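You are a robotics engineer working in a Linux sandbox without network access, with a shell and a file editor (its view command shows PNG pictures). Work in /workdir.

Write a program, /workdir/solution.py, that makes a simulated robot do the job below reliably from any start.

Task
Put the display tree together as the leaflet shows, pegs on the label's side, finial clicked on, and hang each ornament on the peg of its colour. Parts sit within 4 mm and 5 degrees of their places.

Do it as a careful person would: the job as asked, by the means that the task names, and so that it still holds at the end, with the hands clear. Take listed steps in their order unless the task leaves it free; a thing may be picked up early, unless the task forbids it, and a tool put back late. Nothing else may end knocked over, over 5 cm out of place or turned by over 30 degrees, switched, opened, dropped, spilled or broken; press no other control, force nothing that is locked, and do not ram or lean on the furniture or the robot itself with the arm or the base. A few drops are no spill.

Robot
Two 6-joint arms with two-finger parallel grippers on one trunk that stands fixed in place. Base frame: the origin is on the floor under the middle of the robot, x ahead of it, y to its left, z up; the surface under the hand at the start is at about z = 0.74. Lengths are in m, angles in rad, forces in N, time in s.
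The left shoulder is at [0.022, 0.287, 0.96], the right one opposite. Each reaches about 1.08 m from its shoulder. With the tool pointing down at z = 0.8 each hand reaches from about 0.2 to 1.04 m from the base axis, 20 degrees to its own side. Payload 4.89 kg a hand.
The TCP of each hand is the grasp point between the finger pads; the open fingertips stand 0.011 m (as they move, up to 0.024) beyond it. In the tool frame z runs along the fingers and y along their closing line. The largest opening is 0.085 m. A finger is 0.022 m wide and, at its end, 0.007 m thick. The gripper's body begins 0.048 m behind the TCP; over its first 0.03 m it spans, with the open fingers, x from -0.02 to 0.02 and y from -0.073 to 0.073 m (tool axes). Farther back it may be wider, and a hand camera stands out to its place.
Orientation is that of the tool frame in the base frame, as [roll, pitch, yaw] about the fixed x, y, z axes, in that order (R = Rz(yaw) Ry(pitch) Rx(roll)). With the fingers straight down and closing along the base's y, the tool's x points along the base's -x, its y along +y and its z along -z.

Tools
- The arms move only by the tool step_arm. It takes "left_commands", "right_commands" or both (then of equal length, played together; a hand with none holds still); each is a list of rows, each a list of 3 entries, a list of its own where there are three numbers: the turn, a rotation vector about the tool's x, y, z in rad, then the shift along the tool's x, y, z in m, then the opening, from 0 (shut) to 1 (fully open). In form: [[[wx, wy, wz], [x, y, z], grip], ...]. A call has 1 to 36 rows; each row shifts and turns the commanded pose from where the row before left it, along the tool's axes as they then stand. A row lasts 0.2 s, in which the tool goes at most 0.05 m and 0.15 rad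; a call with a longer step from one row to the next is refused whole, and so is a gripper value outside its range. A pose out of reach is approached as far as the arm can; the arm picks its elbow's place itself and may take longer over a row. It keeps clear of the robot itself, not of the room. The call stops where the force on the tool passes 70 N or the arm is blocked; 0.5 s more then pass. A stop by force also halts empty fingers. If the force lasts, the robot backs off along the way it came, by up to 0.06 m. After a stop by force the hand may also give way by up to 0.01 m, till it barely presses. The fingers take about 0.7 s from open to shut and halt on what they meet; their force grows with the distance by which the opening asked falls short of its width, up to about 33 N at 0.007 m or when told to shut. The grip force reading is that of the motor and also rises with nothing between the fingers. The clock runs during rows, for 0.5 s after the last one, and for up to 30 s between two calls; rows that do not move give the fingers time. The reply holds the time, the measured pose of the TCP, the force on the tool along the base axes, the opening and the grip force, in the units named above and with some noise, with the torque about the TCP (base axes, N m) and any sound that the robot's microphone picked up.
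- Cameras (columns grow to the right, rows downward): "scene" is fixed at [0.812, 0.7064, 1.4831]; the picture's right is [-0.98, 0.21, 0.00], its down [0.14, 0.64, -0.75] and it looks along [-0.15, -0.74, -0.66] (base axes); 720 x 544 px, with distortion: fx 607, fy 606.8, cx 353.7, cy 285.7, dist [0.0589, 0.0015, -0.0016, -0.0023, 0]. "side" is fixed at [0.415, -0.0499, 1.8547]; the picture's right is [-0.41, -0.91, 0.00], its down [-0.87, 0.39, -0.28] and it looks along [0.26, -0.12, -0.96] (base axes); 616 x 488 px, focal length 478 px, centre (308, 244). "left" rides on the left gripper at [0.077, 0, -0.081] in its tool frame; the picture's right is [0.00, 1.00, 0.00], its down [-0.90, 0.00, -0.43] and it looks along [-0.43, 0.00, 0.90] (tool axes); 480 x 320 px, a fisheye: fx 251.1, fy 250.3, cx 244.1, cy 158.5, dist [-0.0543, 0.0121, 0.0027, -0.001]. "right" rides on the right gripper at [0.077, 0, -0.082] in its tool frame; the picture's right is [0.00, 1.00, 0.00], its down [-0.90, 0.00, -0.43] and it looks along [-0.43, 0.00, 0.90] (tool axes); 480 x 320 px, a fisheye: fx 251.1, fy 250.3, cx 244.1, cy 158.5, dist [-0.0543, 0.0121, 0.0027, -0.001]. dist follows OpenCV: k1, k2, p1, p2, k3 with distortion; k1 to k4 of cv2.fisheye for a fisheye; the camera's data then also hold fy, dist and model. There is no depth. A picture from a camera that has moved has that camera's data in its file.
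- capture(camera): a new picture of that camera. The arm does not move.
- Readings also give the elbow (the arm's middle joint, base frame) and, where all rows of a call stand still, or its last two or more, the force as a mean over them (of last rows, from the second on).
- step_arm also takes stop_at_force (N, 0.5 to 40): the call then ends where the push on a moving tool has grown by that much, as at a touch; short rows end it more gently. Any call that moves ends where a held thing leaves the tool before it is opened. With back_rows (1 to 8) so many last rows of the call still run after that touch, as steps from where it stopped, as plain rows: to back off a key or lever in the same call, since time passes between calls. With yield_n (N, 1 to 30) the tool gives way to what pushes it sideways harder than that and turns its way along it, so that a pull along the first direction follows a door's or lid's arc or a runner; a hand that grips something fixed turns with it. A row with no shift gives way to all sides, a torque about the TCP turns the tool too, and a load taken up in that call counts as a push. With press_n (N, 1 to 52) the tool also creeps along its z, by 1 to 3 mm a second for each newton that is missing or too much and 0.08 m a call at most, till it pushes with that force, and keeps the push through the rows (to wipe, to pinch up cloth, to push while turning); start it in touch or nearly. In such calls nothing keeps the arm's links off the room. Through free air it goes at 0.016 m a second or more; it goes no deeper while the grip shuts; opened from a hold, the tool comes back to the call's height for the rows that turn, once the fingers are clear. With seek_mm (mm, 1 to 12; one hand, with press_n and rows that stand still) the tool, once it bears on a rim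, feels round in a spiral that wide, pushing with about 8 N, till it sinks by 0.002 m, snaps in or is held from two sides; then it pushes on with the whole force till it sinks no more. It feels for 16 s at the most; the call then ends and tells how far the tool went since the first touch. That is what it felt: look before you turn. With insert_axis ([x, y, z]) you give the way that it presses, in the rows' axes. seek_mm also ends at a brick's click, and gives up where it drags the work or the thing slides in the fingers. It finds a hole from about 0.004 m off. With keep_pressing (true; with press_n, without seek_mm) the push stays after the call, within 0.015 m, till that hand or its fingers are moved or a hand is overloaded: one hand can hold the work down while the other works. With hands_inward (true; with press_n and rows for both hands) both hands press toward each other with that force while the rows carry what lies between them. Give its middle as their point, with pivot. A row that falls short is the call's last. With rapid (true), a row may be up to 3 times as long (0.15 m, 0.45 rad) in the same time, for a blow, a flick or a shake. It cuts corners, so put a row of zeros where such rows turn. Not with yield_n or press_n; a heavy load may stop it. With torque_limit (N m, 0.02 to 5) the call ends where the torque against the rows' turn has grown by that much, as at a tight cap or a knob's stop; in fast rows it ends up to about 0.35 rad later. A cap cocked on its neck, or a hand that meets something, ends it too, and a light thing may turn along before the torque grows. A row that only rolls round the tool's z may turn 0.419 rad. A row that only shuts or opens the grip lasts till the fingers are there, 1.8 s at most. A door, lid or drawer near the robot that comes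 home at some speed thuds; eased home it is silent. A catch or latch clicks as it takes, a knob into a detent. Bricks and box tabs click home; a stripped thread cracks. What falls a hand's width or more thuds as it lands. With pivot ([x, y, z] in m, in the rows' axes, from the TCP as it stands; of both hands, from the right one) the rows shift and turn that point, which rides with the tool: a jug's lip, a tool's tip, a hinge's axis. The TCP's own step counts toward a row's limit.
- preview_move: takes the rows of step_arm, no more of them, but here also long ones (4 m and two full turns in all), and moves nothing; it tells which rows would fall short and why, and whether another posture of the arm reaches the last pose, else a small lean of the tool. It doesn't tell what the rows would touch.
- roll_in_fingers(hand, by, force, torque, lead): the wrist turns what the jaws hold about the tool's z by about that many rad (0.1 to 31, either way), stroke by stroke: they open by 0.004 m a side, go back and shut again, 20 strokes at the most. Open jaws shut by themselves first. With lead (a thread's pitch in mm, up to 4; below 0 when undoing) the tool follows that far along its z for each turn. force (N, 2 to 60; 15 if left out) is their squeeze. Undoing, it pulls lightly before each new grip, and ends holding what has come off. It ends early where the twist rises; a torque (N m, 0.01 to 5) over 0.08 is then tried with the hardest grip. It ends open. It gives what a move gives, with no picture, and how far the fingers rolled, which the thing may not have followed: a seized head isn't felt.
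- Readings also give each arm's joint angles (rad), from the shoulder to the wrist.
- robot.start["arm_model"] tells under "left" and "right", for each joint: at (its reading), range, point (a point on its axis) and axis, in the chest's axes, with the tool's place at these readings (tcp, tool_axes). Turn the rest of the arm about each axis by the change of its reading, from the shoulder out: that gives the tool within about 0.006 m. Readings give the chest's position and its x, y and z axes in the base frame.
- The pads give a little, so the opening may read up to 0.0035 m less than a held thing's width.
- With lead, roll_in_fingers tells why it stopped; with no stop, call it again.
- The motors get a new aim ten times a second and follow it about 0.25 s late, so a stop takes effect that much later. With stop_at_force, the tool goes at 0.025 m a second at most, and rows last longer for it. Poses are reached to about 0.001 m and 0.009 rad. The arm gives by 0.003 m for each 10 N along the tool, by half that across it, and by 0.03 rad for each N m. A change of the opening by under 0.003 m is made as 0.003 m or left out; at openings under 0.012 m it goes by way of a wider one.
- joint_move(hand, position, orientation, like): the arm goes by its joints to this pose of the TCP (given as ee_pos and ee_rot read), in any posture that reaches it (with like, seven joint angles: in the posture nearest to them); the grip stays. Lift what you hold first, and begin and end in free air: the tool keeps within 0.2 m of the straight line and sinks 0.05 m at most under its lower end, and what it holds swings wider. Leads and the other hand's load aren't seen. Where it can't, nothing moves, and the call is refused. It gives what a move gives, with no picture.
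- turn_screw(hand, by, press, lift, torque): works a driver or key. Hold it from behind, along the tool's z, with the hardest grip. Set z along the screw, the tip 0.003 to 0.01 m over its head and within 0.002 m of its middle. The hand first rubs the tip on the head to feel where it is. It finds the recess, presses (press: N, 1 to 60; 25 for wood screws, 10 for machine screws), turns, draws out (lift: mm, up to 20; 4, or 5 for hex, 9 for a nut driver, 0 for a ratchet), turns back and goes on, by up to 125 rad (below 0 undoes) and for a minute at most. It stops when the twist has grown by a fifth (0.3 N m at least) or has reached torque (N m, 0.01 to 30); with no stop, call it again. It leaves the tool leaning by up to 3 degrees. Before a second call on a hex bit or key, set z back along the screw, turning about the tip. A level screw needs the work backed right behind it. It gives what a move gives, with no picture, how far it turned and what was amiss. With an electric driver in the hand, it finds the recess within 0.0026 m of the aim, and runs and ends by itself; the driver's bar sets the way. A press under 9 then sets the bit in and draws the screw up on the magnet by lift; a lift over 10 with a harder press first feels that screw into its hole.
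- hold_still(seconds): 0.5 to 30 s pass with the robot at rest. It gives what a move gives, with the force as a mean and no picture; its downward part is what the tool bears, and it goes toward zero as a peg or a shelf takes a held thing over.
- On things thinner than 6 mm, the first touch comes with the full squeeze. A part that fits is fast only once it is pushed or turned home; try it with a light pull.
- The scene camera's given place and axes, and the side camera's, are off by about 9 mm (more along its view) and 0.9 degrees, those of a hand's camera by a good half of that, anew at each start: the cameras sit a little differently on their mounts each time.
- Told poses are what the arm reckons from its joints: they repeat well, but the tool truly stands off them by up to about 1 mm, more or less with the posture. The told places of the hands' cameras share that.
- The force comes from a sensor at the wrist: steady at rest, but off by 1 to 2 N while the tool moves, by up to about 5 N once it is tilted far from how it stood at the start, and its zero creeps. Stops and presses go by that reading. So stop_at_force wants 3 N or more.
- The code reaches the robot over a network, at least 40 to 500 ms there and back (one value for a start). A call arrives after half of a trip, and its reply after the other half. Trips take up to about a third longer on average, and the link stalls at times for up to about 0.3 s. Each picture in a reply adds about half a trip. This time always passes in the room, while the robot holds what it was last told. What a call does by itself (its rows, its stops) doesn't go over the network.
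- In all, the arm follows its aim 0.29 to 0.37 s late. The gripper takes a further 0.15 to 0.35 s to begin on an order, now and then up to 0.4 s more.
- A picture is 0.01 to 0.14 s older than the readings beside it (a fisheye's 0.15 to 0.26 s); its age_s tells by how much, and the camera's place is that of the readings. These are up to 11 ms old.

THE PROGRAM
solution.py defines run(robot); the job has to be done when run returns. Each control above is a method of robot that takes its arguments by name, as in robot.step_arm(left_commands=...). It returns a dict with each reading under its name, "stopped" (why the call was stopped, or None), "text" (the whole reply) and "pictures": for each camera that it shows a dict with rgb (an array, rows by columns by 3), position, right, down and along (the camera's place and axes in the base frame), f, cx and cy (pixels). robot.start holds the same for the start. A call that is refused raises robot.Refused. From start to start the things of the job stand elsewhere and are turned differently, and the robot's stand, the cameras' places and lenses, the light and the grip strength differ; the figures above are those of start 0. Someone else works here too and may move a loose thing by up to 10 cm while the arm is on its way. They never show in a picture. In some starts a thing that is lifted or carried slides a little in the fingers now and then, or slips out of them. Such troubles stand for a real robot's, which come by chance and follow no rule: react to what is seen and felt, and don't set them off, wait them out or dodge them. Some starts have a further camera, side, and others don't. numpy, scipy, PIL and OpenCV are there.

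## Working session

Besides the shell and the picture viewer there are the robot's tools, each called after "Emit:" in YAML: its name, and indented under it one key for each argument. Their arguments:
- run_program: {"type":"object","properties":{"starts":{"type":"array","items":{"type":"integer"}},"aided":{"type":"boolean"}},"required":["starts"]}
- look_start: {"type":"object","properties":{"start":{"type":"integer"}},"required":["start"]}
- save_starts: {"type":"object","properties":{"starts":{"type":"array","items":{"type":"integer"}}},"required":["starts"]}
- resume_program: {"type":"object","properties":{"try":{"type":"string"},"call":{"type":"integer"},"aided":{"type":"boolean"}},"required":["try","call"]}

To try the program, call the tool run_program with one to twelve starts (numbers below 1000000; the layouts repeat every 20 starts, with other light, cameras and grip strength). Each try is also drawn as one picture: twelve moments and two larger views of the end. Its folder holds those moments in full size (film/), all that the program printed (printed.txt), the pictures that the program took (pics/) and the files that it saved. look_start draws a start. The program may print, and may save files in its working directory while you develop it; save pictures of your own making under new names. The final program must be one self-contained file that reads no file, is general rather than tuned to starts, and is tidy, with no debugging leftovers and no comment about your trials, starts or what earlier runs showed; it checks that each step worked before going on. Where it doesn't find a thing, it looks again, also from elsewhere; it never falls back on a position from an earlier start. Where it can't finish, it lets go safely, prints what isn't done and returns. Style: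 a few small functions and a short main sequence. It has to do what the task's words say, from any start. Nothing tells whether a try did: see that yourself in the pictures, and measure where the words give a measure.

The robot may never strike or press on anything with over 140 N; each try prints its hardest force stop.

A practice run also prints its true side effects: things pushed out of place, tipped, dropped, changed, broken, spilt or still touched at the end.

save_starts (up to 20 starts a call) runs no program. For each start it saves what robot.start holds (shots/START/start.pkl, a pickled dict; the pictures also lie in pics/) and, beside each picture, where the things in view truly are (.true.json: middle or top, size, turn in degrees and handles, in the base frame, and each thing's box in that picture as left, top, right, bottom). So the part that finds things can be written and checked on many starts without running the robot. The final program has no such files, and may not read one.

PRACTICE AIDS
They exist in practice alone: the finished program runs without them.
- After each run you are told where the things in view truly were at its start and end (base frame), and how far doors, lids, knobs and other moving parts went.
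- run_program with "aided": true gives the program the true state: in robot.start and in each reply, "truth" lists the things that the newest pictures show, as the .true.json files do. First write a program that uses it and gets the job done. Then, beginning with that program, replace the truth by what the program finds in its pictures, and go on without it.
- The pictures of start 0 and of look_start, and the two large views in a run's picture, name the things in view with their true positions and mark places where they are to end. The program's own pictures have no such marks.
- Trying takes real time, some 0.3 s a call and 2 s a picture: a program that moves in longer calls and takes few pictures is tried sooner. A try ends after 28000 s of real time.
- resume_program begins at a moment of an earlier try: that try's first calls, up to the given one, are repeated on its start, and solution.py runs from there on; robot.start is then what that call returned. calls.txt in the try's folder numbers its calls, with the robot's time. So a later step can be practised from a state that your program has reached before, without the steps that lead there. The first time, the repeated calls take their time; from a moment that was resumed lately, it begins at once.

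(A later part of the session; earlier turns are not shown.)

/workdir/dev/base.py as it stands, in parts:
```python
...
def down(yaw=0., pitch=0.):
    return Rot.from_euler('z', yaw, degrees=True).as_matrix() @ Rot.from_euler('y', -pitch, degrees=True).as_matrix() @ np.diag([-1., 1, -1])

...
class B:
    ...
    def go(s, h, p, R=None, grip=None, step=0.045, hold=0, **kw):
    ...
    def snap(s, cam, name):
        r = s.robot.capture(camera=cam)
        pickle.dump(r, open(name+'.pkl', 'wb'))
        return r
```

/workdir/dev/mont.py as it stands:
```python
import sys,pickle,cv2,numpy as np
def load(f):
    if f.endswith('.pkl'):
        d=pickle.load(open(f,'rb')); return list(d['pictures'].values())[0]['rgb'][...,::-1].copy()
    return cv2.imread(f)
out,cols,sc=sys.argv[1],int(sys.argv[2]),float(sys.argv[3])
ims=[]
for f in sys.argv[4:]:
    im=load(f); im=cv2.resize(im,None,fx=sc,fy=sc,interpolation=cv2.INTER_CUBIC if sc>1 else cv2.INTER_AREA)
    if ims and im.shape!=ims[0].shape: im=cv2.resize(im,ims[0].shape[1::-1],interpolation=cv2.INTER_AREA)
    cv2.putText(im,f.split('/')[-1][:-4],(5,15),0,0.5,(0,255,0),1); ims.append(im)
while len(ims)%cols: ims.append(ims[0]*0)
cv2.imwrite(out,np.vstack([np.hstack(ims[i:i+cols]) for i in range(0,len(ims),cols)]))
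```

View /workdir/view/a.png

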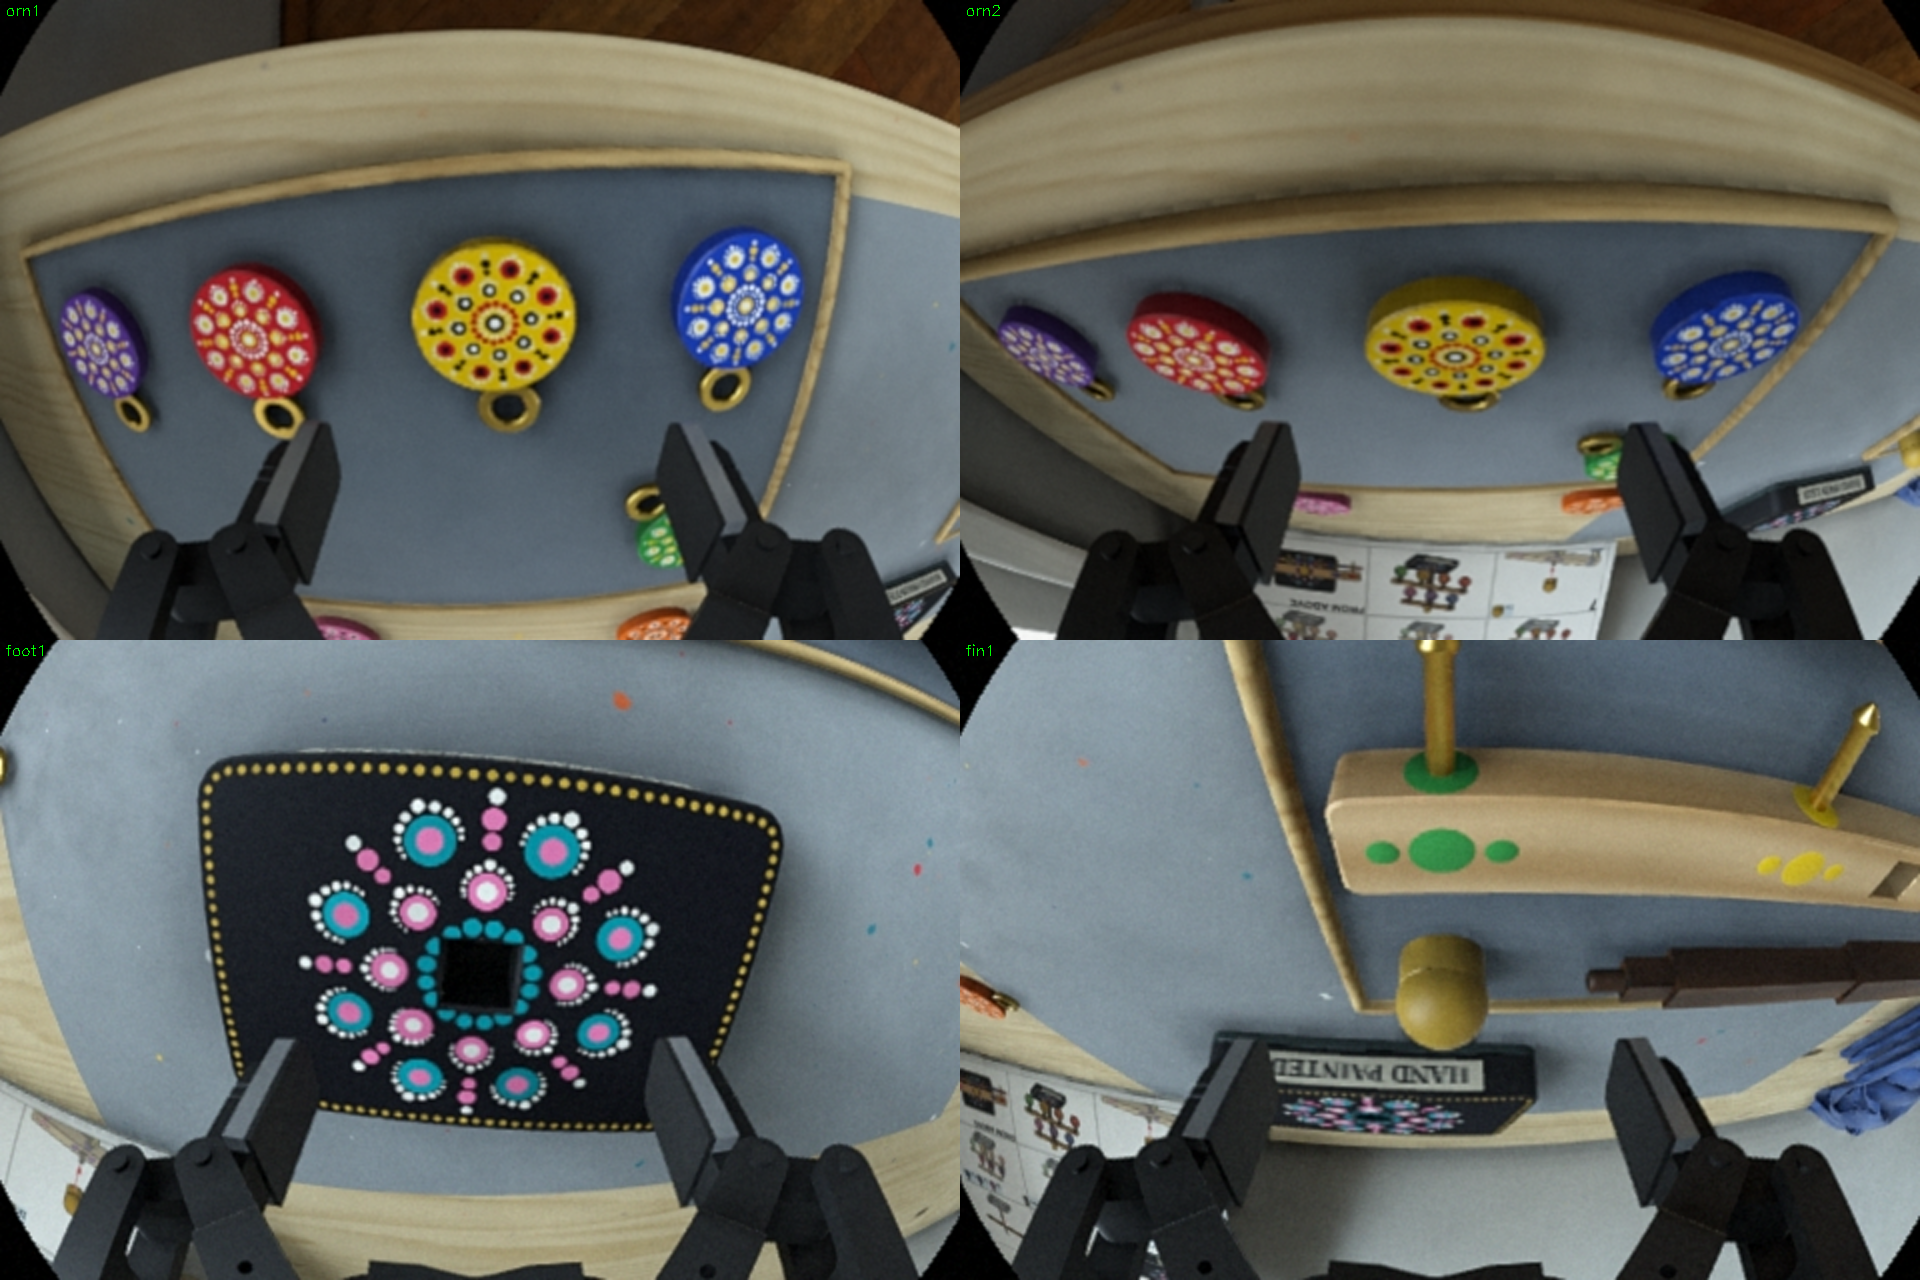

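View /workdir/view/b.png

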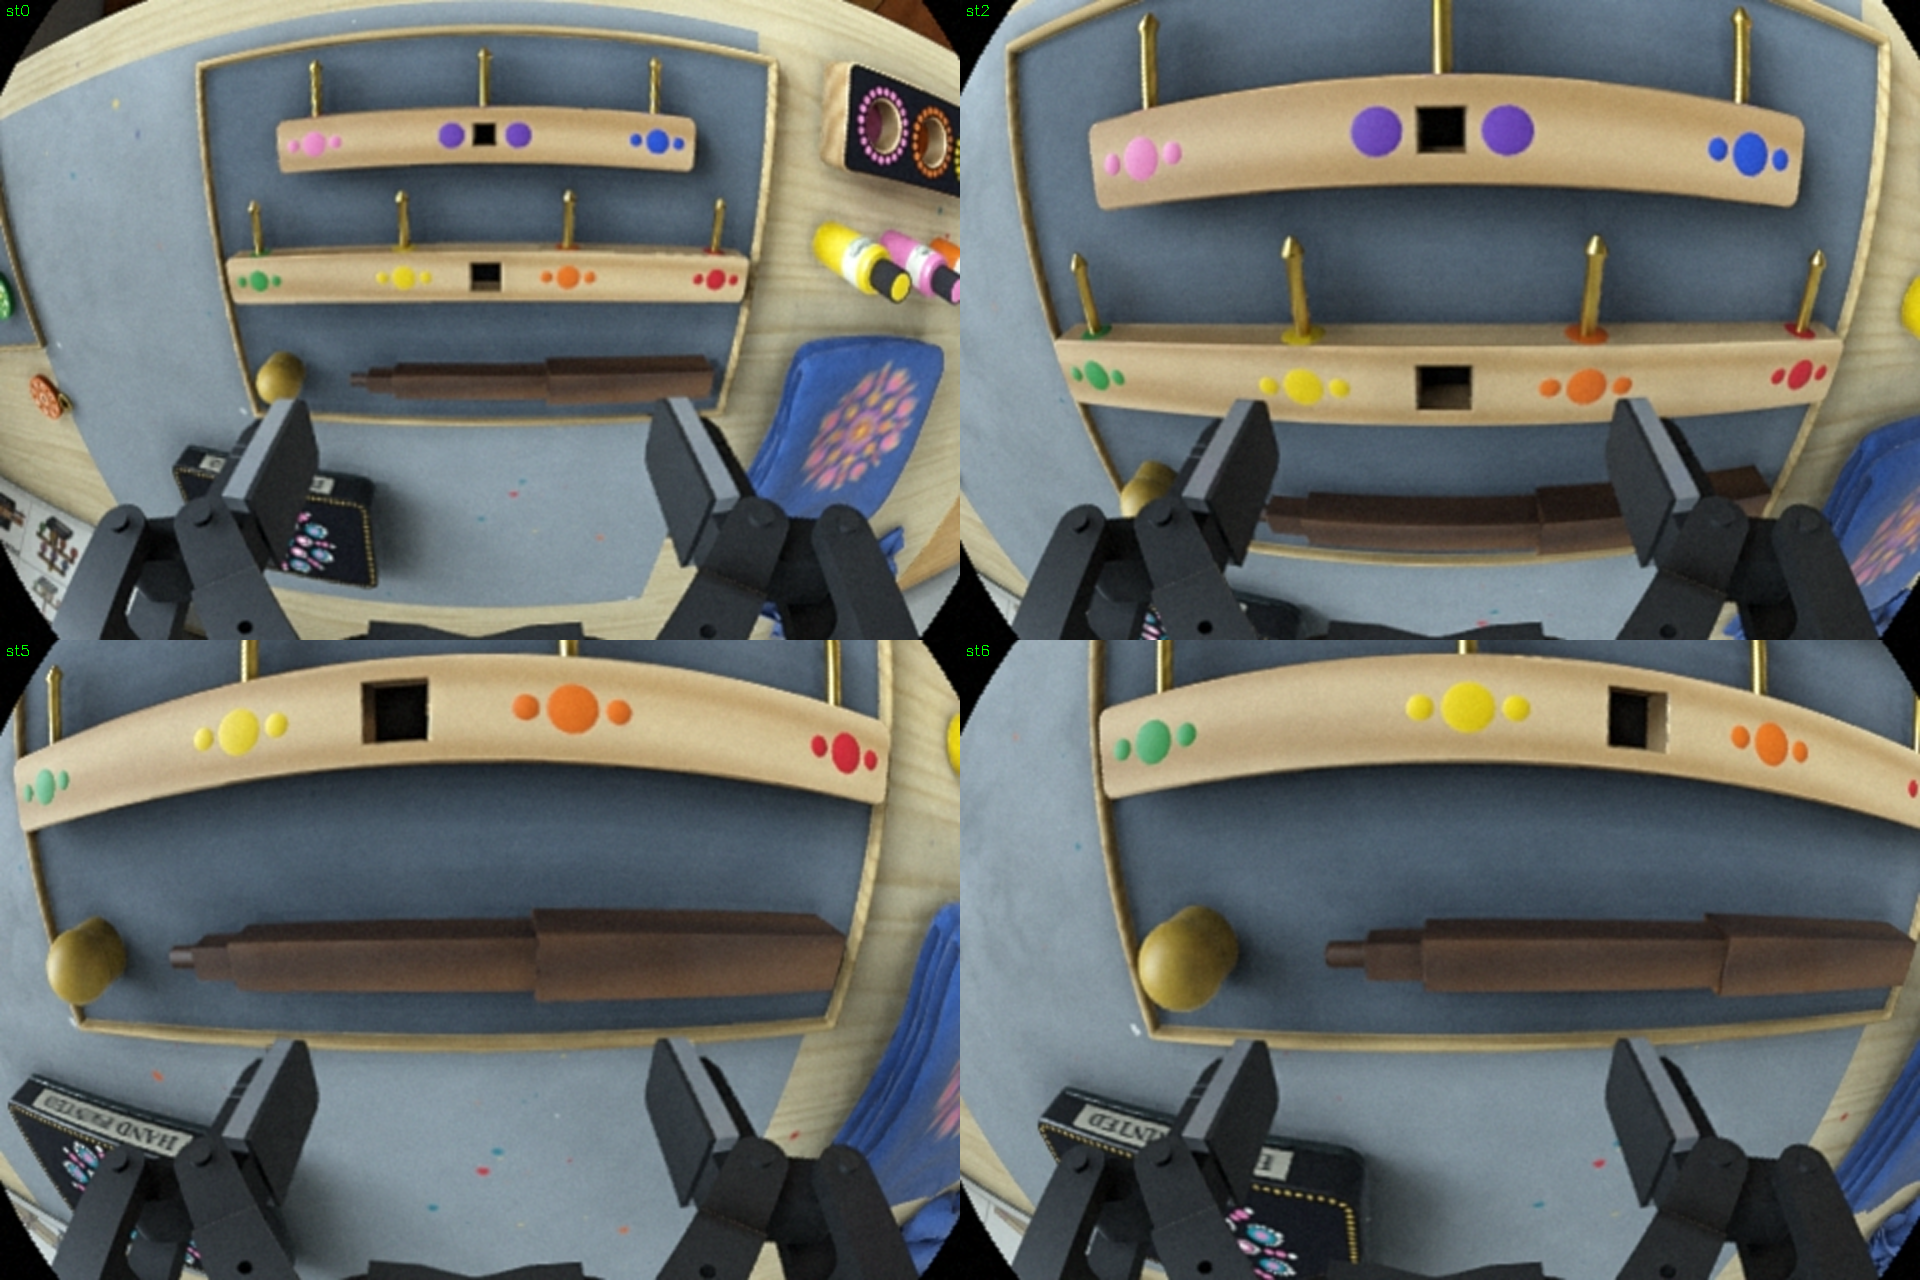

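```bash
cd /workdir; python3 - <<'E'
import pickle,cv2,numpy as np
def proj(p,P):
    d=np.atleast_2d(P)-p['position']; x=d@p['right']; y=d@p['down']; z=d@p['along']
    a,b=x/z,y/z; k=p['dist']; r2=a*a+b*b; s=1+k[0]*r2+k[1]*r2*r2
    return np.c_[p['cx']+p['f']*(a*s+2*k[2]*a*b+k[3]*(r2+2*a*a)),p['cy']+p['fy']*(b*s+k[2]*(r2+2*b*b)+2*k[3]*a*b)]
ims=[]
for s,h in[(13,'left'),(16,'left'),(7,'right'),(2,'left')]:
    d=pickle.load(open(f'shots/{s}/start.pkl','rb')); p=d['pictures']['scene']
    c=np.array(d[h+'_ee_pos']); u=proj(p,c+[0,0,0.08])[0].astype(int)
    im=np.pad(p['rgb'][...,::-1],((150,150),(150,150),(0,0)))
    im=(255*(im/255.)**0.6).astype(np.uint8)
    im=cv2.resize(im[u[1]+30:u[1]+250,u[0]+50:u[0]+250],None,fx=3,fy=3,interpolation=cv2.INTER_CUBIC)
    for q in [c,c+[-0.077,0,0.081],c+[0.1,0,0.1],c+[-0.1,0,0.1],c+[0.05,0,0.1],c+[-0.05,0,0.1]]:
        v=(proj(p,q)[0]-u+[100,120])*3
        cv2.circle(im,tuple(v.astype(int)),3,(0,0,255),-1)
    ims.append(im)
cv2.imwrite('view/a.png',np.vstack([np.hstack(ims[:2]),np.hstack(ims[2:])]))
E
```

```text
(no output)
```

View /workdir/view/a.png

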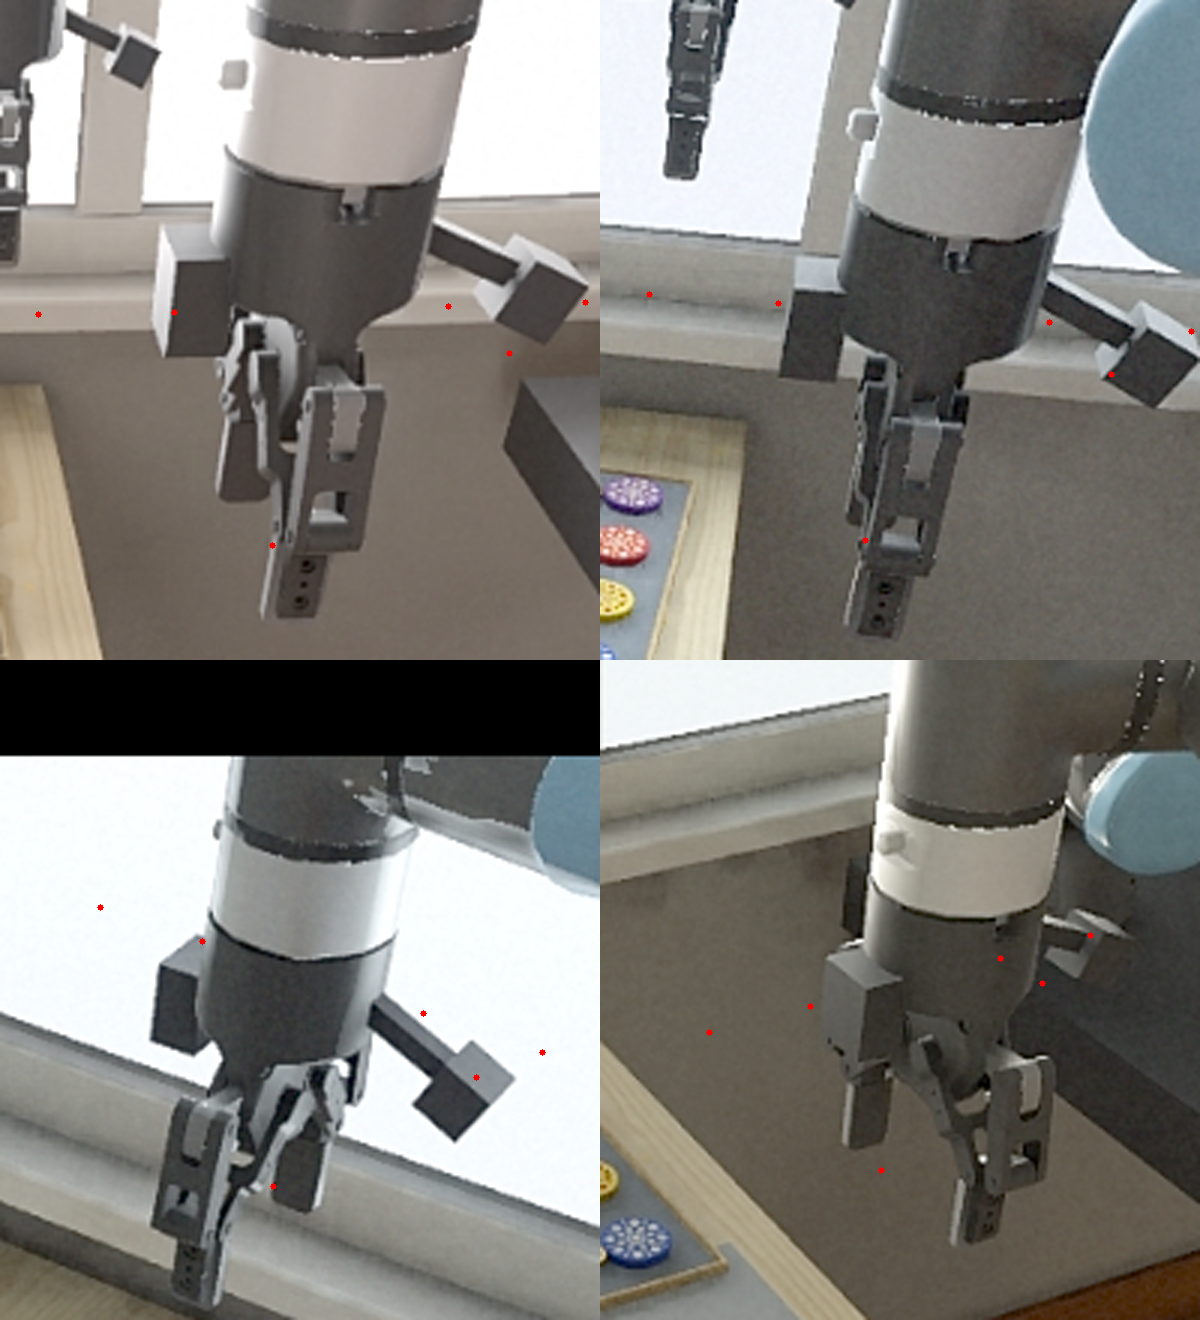

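View /workdir/view/all_right0.png

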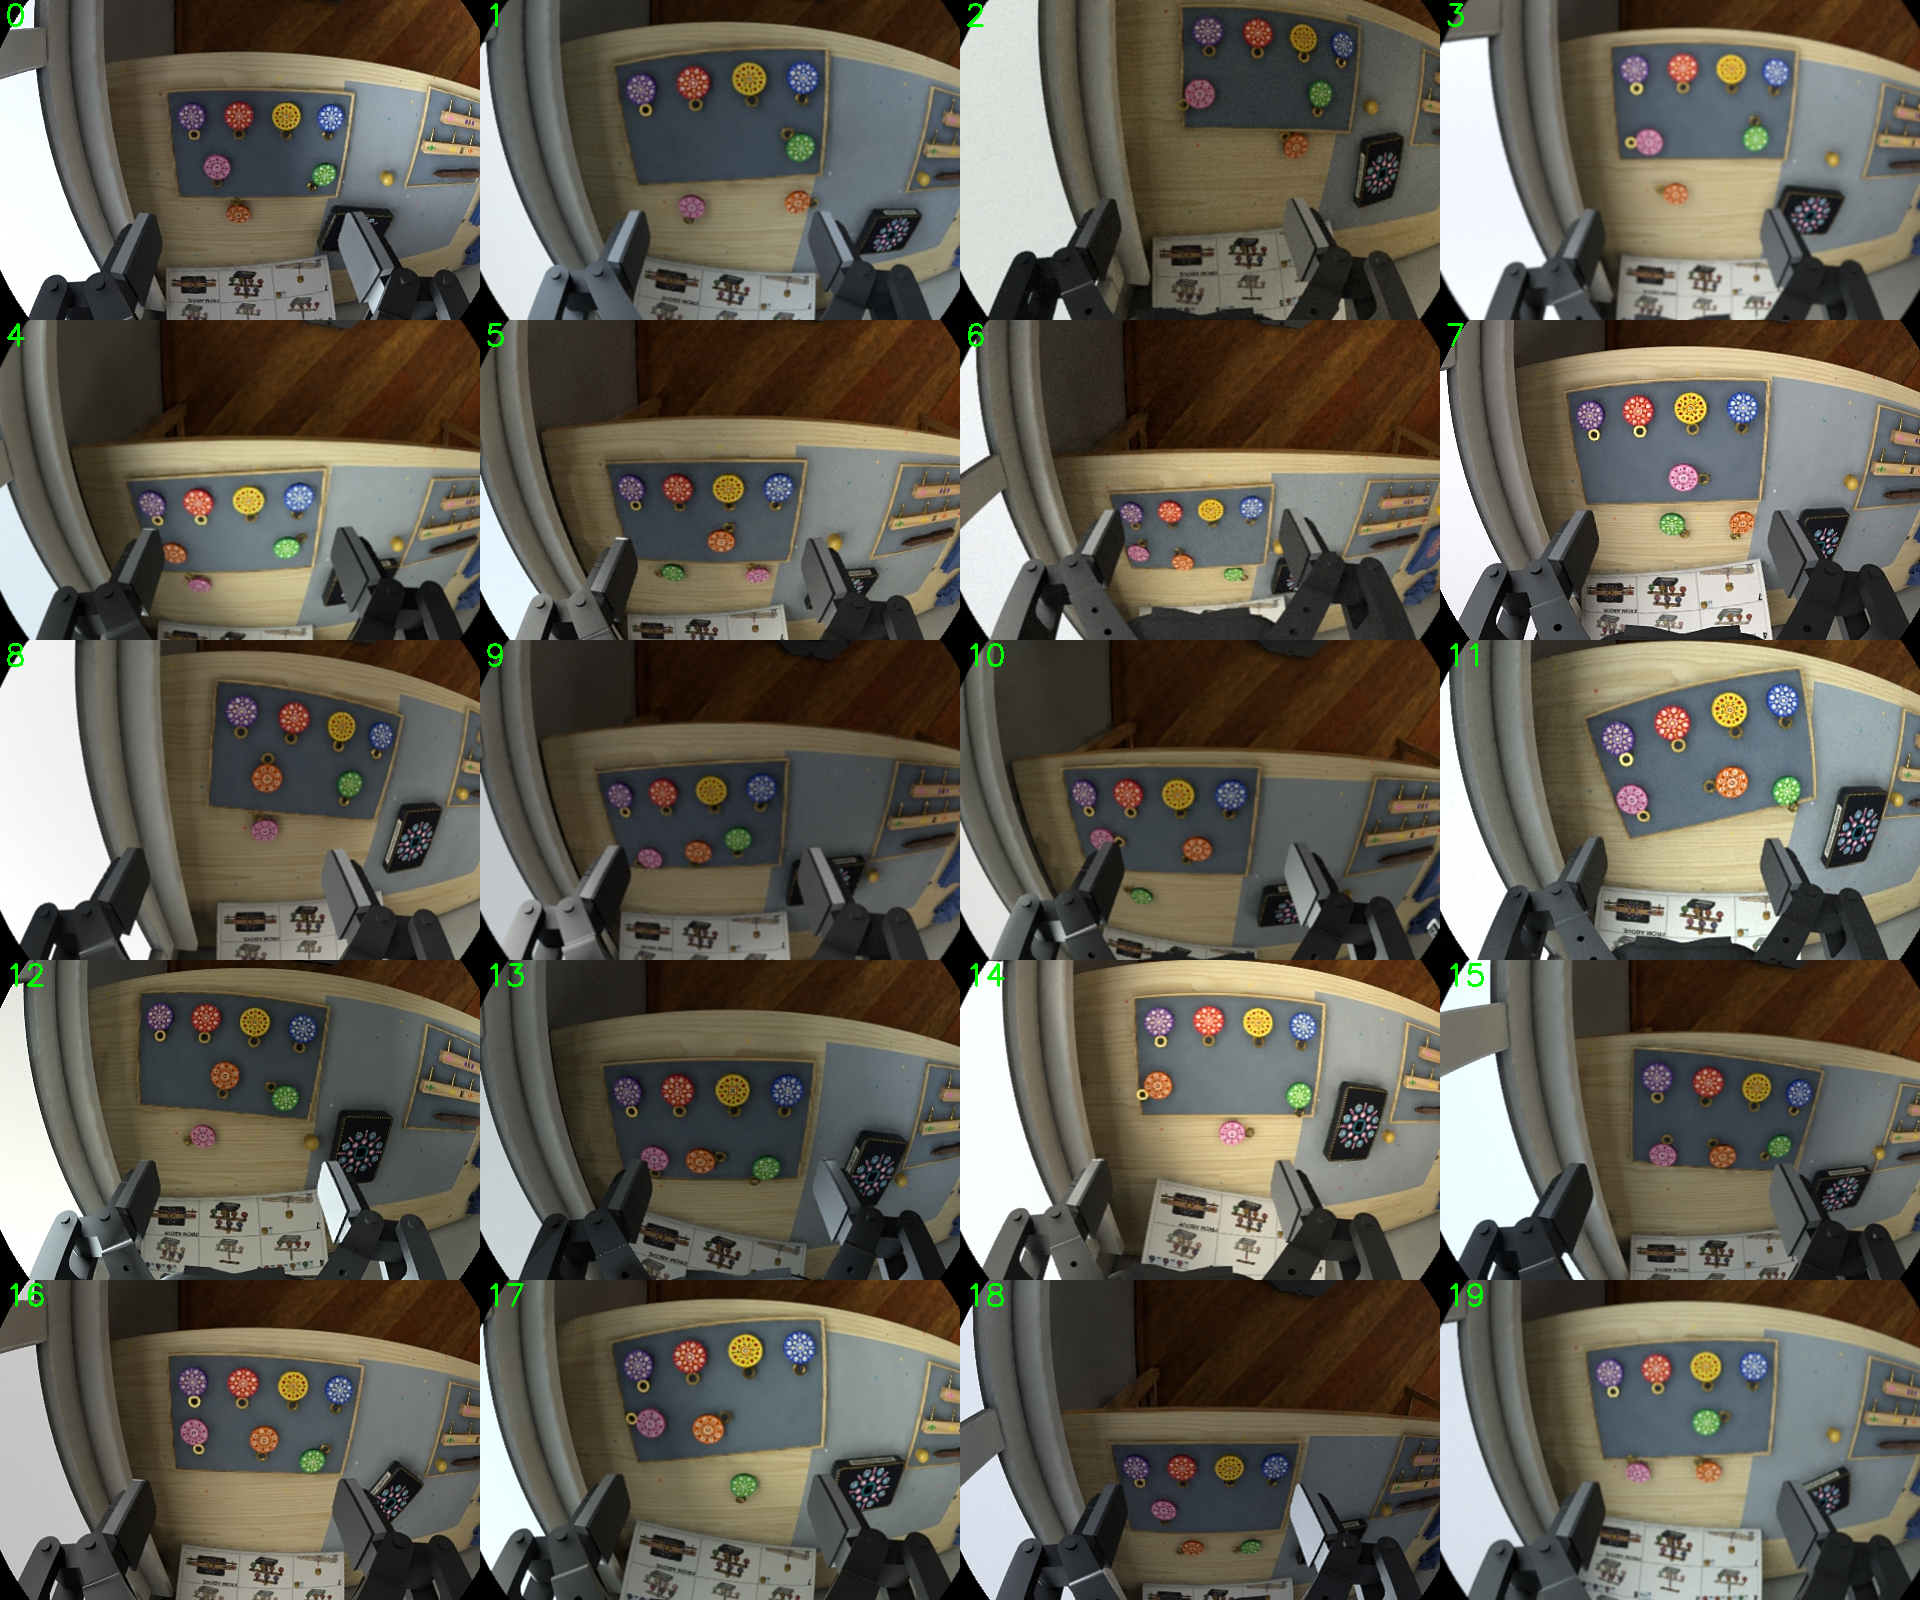

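```bash
cd /workdir; cat > dev/cam.py <<'E'
import pickle, numpy as np, cv2
from scipy.spatial.transform import Rotation as Rot
from scipy.optimize import least_squares
def load(f):
    d=pickle.load(open(f,'rb')); return list(d['pictures'].values())[0]
def campose(p,c=np.zeros(6)):
    R=np.column_stack([p['right'],p['down'],p['along']]); u,_,v=np.linalg.svd(R); R=u@v
    return np.array(p['position'])+R@c[:3], R@Rot.from_rotvec(c[3:]).as_matrix()
def proj(p,P,c=np.zeros(6)):
    t,R=campose(p,c); q=(np.asarray(P)-t)@R
    k=p.get('dist',np.zeros(5))
    if p.get('model')=='fisheye':
        r=np.hypot(q[...,0],q[...,1])+1e-12; th=np.arctan2(r,q[...,2]); t2=th*th
        s=th*(1+t2*(k[0]+t2*(k[1]+t2*(k[2]+t2*k[3]))))/r
        a,b=q[...,0]*s,q[...,1]*s
    else:
        x,y=q[...,0]/q[...,2],q[...,1]/q[...,2]; r2=x*x+y*y; s=1+r2*(k[0]+r2*(k[1]+r2*k[4]))
        a=x*s+2*k[2]*x*y+k[3]*(r2+2*x*x); b=y*s+k[2]*(r2+2*y*y)+2*k[3]*x*y
    return np.stack([p['cx']+p['f']*a,p['cy']+p.get('fy',p['f'])*b],-1)
def rect(p,o,ex,ey,w,h,res,c=np.zeros(6)):
    u,v=np.meshgrid((np.arange(int(w/res)+1)*res-w/2),(np.arange(int(h/res)+1)*res-h/2))
    P=np.array(o)+u[...,None]*np.array(ex)+v[...,None]*np.array(ey)
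    m=proj(p,P,c).astype(np.float32)
    return cv2.remap(p['rgb'],m[...,0],m[...,1],cv2.INTER_CUBIC),P
E
cat dev/base.py > solution.py; cat >> solution.py <<'E'
def run(robot):
    b = B(robot)
    T = {t['name']: t for t in robot.start['truth']}
    def aim(h, c, d, yaw, pitch, name):
        R = down(yaw, pitch)
        al = R@np.array([-0.43, 0, 0.9])
        b.go(h, np.array(c)-al*d-R@np.array([0.077, 0, -0.081]), R, hold=2); b.snap(h, name)
    c = np.array(T['tree foot']['centre'])+[0, 0, 0.015]
    for h in ['left', 'right']:
        for i, (d, yaw, pitch) in enumerate([(0.2, 0, 0), (0.2, -70, 0), (0.2, -60, -35), (0.2, 0, 20), (0.2, 70, 0), (0.2, 60, -35), (0.3, 0, -20), (0.16, 0, -10)]):
            aim(h, c, d, yaw, pitch, f'cal_{h}{i}')
        b.go(h, [0.55, 0.4 if h == 'left' else -0.4, 1.0], down())
    for n in ['purple', 'red', 'yellow', 'blue', 'green', 'orange', 'pink']:
        c = np.array(T[n+' ornament']['centre'])
        b.go('right', c+[0.05, 0, 0.035], down(), hold=2); b.snap('right', n)
    c = np.array(T['green ornament']['centre'])
    aim('right', c, 0.135, 50, 30, 'greenside')
    b.go('right', [0.55, -0.4, 1.0], down())
    c = np.array(T['long peg arm']['centre'])
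    aim('left', c+[-0.02, -0.15, 0], 0.16, 80, 35, 'armend')
    c = np.array(T['gold finial']['centre'])
    aim('left', c, 0.15, 90, 42, 'finside')
    b.go('left', [0.55, 0.2, 1.0], down())
E
```

```text
(no output)
```

Emit:
run_program:
  starts: [1]
  aided: true

```text
start 1: the program ran to its end; ended at 69 s after 56 calls; force stops 0; side effects: none; picture: runs/004_start1/film.png
truly, at the start (base frame, m): tree foot middle [0.846, 0.052, 0.755], turned -96.0 degrees; stepped mast middle [0.7, 0.254, 0.755], turned -90.0 degrees; red ornament middle [0.546, -0.387, 0.749], turned -86.0 degrees; orange ornament middle [0.75, -0.197, 0.744], turned -5.0 degrees; yellow ornament middle [0.54, -0.306, 0.749], turned -82.0 degrees; green ornament middle [0.63, -0.227, 0.749], turned 136.0 degrees; long peg arm middle [0.616, 0.225, 0.753], turned -90.0 degrees; blue ornament middle [0.533, -0.227, 0.749], turned -87.0 degrees; purple ornament middle [0.552, -0.466, 0.749], turned -82.0 degrees; pink ornament middle [0.766, -0.403, 0.744], turned -105.0 degrees; short peg arm middle [0.542, 0.225, 0.753], turned -90.0 degrees; gold finial middle [0.7, 0.095, 0.761], turned 90.0 degrees; ornament tray middle [0.595, -0.343, 0.744], turned -86.0 degrees; stick tray middle [0.62, 0.225, 0.744], turned -90.0 degrees; yellow fabric paint middle [0.61, 0.45, 0.779], turned -60.0 degrees
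truly, at the end (base frame, m): tree foot middle [0.846, 0.052, 0.755], turned -96.0 degrees; stepped mast middle [0.7, 0.254, 0.755], turned -90.0 degrees; red ornament middle [0.546, -0.387, 0.749], turned -86.0 degrees; orange ornament middle [0.75, -0.197, 0.744], turned -5.0 degrees; yellow ornament middle [0.54, -0.306, 0.749], turned -82.0 degrees; green ornament middle [0.63, -0.227, 0.749], turned 136.0 degrees; long peg arm middle [0.616, 0.225, 0.753], turned -90.0 degrees; blue ornament middle [0.533, -0.227, 0.749], turned -87.0 degrees; purple ornament middle [0.552, -0.466, 0.749], turned -82.0 degrees; pink ornament middle [0.766, -0.403, 0.744], turned -105.0 degrees; short peg arm middle [0.542, 0.225, 0.753], turned -90.0 degrees; gold finial middle [0.7, 0.095, 0.761], turned 90.0 degrees; ornament tray middle [0.595, -0.343, 0.744], turned -86.0 degrees; stick tray middle [0.62, 0.225, 0.744], turned -90.0 degrees; yellow fabric paint middle [0.61, 0.45, 0.779], turned -60.0 degrees; pink fabric paint middle [0.61, 0.515, 0.779], turned -75.0 degrees
[-0.04 -0.39 19.32] F [0.3, 0.3, 0.4] w 0.0851 None [] t 26.7
right go [0.8707 0.0092 0.8563] err mm [-23.   32.    7.9] rot [-19.89 -14.39   6.06] F [-0.1, 0.8, -0.3] w 0.0851 None [] t 28.1
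right go [0.8037 0.052  0.86  ] err mm [-0.9 -0.2  0.7] rot [-0.03  0.    0.08] F [-0.3, 0.9, 0.3] w 0.0851 None [] t 30.9
right go [0.8429 0.0435 0.869 ] err mm [0.6 0.8 0.2] rot [-0.03 -0.09  0.28] F [-0.7, -0.1, 0.2] w 0.0851 None [] t 34.1
right go [0.8707 0.0948 0.8563] err mm [-28.1 -50.3  12.4] rot [ 31.27 -14.64   9.46] F [0.0, -0.9, -0.3] w 0.0851 None [] t 35.1
right go [0.8618 0.052  0.9654] err mm [-19.2  -7.5 -95.9] rot [ 11.7  -17.15  68.09] F [-0.1, -0.6, -0.4] w 0.0851 None [] t 36.1
right go [0.865  0.052  0.8306] err mm [-22.8  -8.4  36.3] rot [ 5.11 -8.05 65.1 ] F [0.6, 0.3, 0.2] w 0.0851 None [] t 37.1
right go [ 0.55 -0.4   1.  ] err mm [-0.5  0.5  0.6] rot [-0.21  0.   -0.21] F [-0.4, 0.7, -0.2] w 0.0851 None [] t 41.6
right go [ 0.602 -0.466  0.784] err mm [-1.7  3.5  6.1] rot [ 0.38  0.4  -0.09] F [0.3, 0.2, 0.6] w 0.0851 stopped in row 8 (right hand): the arm was blocked; the commanded pose is now the measured one [] t 43.8
right go [ 0.596 -0.387  0.784] err mm [-1.   0.4  0.7] rot [ 0.21 -0.   -0.21] F [-0.3, 0.6, -0.5] w 0.0851 None [] t 46.4
right go [ 0.59  -0.306  0.784] err mm [-0.6  0.3 -0.7] rot [-0.38 -0.23  0.43] F [0.7, -0.5, 0.3] w 0.0851 None [] t 48.0
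right go [ 0.583 -0.227  0.784] err mm [0.4 0.4 0.7] rot [ 0.09 -0.   -0.21] F [0.4, -0.1, -0.3] w 0.0851 None [] t 49.6
right go [ 0.68  -0.227  0.784] err mm [ 0.  -0.7 -0.6] rot [ 0.09 -0.   -0.21] F [0.6, 0.6, -0.4] w 0.0851 None [] t 51.4
right go [ 0.8   -0.197  0.779] err mm [-0.1  0.7 -0.6] rot [-0.03  0.17  0.32] F [-0.1, -0.1, 0.1] w 0.0851 None [] t 53.2
right go [ 0.816 -0.403  0.779] err mm [-0.7 -0.2  0. ] rot [ 0.03  0.23 -0.21] F [0.3, 0.2, -0.4] w 0.0851 None [] t 55.4
right go [ 0.6275 -0.2299  0.7935] err mm [-0.   0.  -0.4] rot [-0.03 -0.08 -0.05] F [-1.7, 2.9, 0.9] w 0.0851 None [] t 58.2
right go [ 0.55 -0.4   1.  ] err mm [-0.4 -0.2 -1. ] rot [ 0.38 -0.4  -0.02] F [0.0, -0.2, -0.8] w 0.0851 None [] t 60.6
left go [0.5909 0.046  0.8093] err mm [-0.7  0.6 -0.1] rot [-0.1   0.05 -0.08] F [0.5, -1.1, -0.6] w 0.0851 None [] t 64.0
left go [0.7    0.0682 0.8095] err mm [0.3 0.6 0.1] rot [ 0.11 -0.24 -0.23] F [0.4, -1.7, -1.3] w 0.0851 None [] t 65.8
left go [0.55 0.2  1.  ] err mm [ 0.  -1.5  0.2] rot [ 0.02 -0.11  0.21] F [0.1, -0.4, -0.3] w 0.0851 None [] t 69.2
```

```bash
cd /workdir/runs/004_start1; cut -c1-200 printed.txt | head -16; ls film; sed -n 30,40p calls.txt; python3 ../../dev/mont.py ../../view/a.png 3 1.3 purple.pkl red.pkl greenside.pkl armend.pkl finside.pkl cal_left2.pkl
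```

```text
left go [0.837 0.052 0.869] err mm [-0.6 -0.6 -0.4] rot [-0.02  0.   -0.03] F [-0.3, 0.1, 0.4] w 0.0851 None [] t 2.5
left go [0.8429 0.0605 0.869 ] err mm [ 0.2  0.1 -0.3] rot [-0.03  0.09  0.29] F [0.2, -0.4, 0.3] w 0.0851 None [] t 5.5
left go [0.8707 0.0092 0.8563] err mm [-19.8  35.7   8.5] rot [-22.07 -10.46  -6.83] F [0.4, -0.6, -0.3] w 0.0851 None [] t 7.0
left go [0.8037 0.052  0.86  ] err mm [ 0.2  0.1 -0.1] rot [ 0.19 -0.23  0.16] F [-0.1, 0.5, 1.1] w 0.0851 None [] t 10.2
left go [0.8429 0.0435 0.869 ] err mm [-0.2  0.3  0.1] rot [-0.14  0.27 -0.07] F [-0.3, 0.4, 0.1] w 0.0851 None [] t 13.4
left go [0.8707 0.0948 0.8563] err mm [-0.1  0.   0. ] rot [ 0.1  -0.04  0.07] F [0.4, -0.4, 0.6] w 0.0851 None [] t 15.7
left go [0.8618 0.052  0.9654] err mm [  7.5  39.3 -99.9] rot [-7.2  12.16 54.66] F [0.9, 0.1, 0.7] w 0.0851 None [] t 16.8
left go [0.865  0.052  0.8306] err mm [ 1.7 36.7 32.1] rot [-11.33  19.77  50.81] F [0.4, 0.3, 0.5] w 0.0851 None [] t 17.8
left go [0.55 0.4  1.  ] err mm [0.3 1.1 0.1] rot [-0.21  0.   -0.09] F [0.1, -0.4, 0.0] w 0.0851 None [] t 20.9
right go [0.837 0.052 0.869] err mm [ 0.1 -0.6 -0.7] rot [-0.03 -0.    0.02] F [0.1, -0.1, -0.7] w 0.0851 None [] t 24.5
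right go [0.8429 0.0605 0.869 ] err mm [-3.  -3.5 -0.2] rot [-0.04 -0.39 19.32] F [0.3, 0.3, 0.4] w 0.0851 None [] t 26.7
right go [0.8707 0.0092 0.8563] err mm [-23.   32.    7.9] rot [-19.89 -14.39   6.06] F [-0.1, 0.8, -0.3] w 0.0851 None [] t 28.1
right go [0.8037 0.052  0.86  ] err mm [-0.9 -0.2  0.7] rot [-0.03  0.    0.08] F [-0.3, 0.9, 0.3] w 0.0851 None [] t 30.9
right go [0.8429 0.0435 0.869 ] err mm [0.6 0.8 0.2] rot [-0.03 -0.09  0.28] F [-0.7, -0.1, 0.2] w 0.0851 None [] t 34.1
right go [0.8707 0.0948 0.8563] err mm [-28.1 -50.3  12.4] rot [ 31.27 -14.64   9.46] F [0.0, -0.9, -0.3] w 0.0851 None [] t 35.1
right go [0.8618 0.052  0.9654] err mm [-19.2  -7.5 -95.9] rot [ 11.7  -17.15  68.09] F [-0.1, -0.6, -0.4] w 0.0851 None [] t 36.1
00_0s.png
01_6s.png
02_13s.png
03_21s.png
04_27s.png
05_34s.png
06_48s.png
07_53s.png
08_58s.png
09_64s.png
10_69s.png
11_69s.png
30 36.1 s step_arm
31 36.2 s capture
32 37.1 s step_arm
33 37.2 s capture
34 41.6 s step_arm
35 43.8 s step_arm
36 43.9 s capture
37 46.4 s step_arm
38 46.4 s capture
39 48.0 s step_arm
40 48.0 s capture
```

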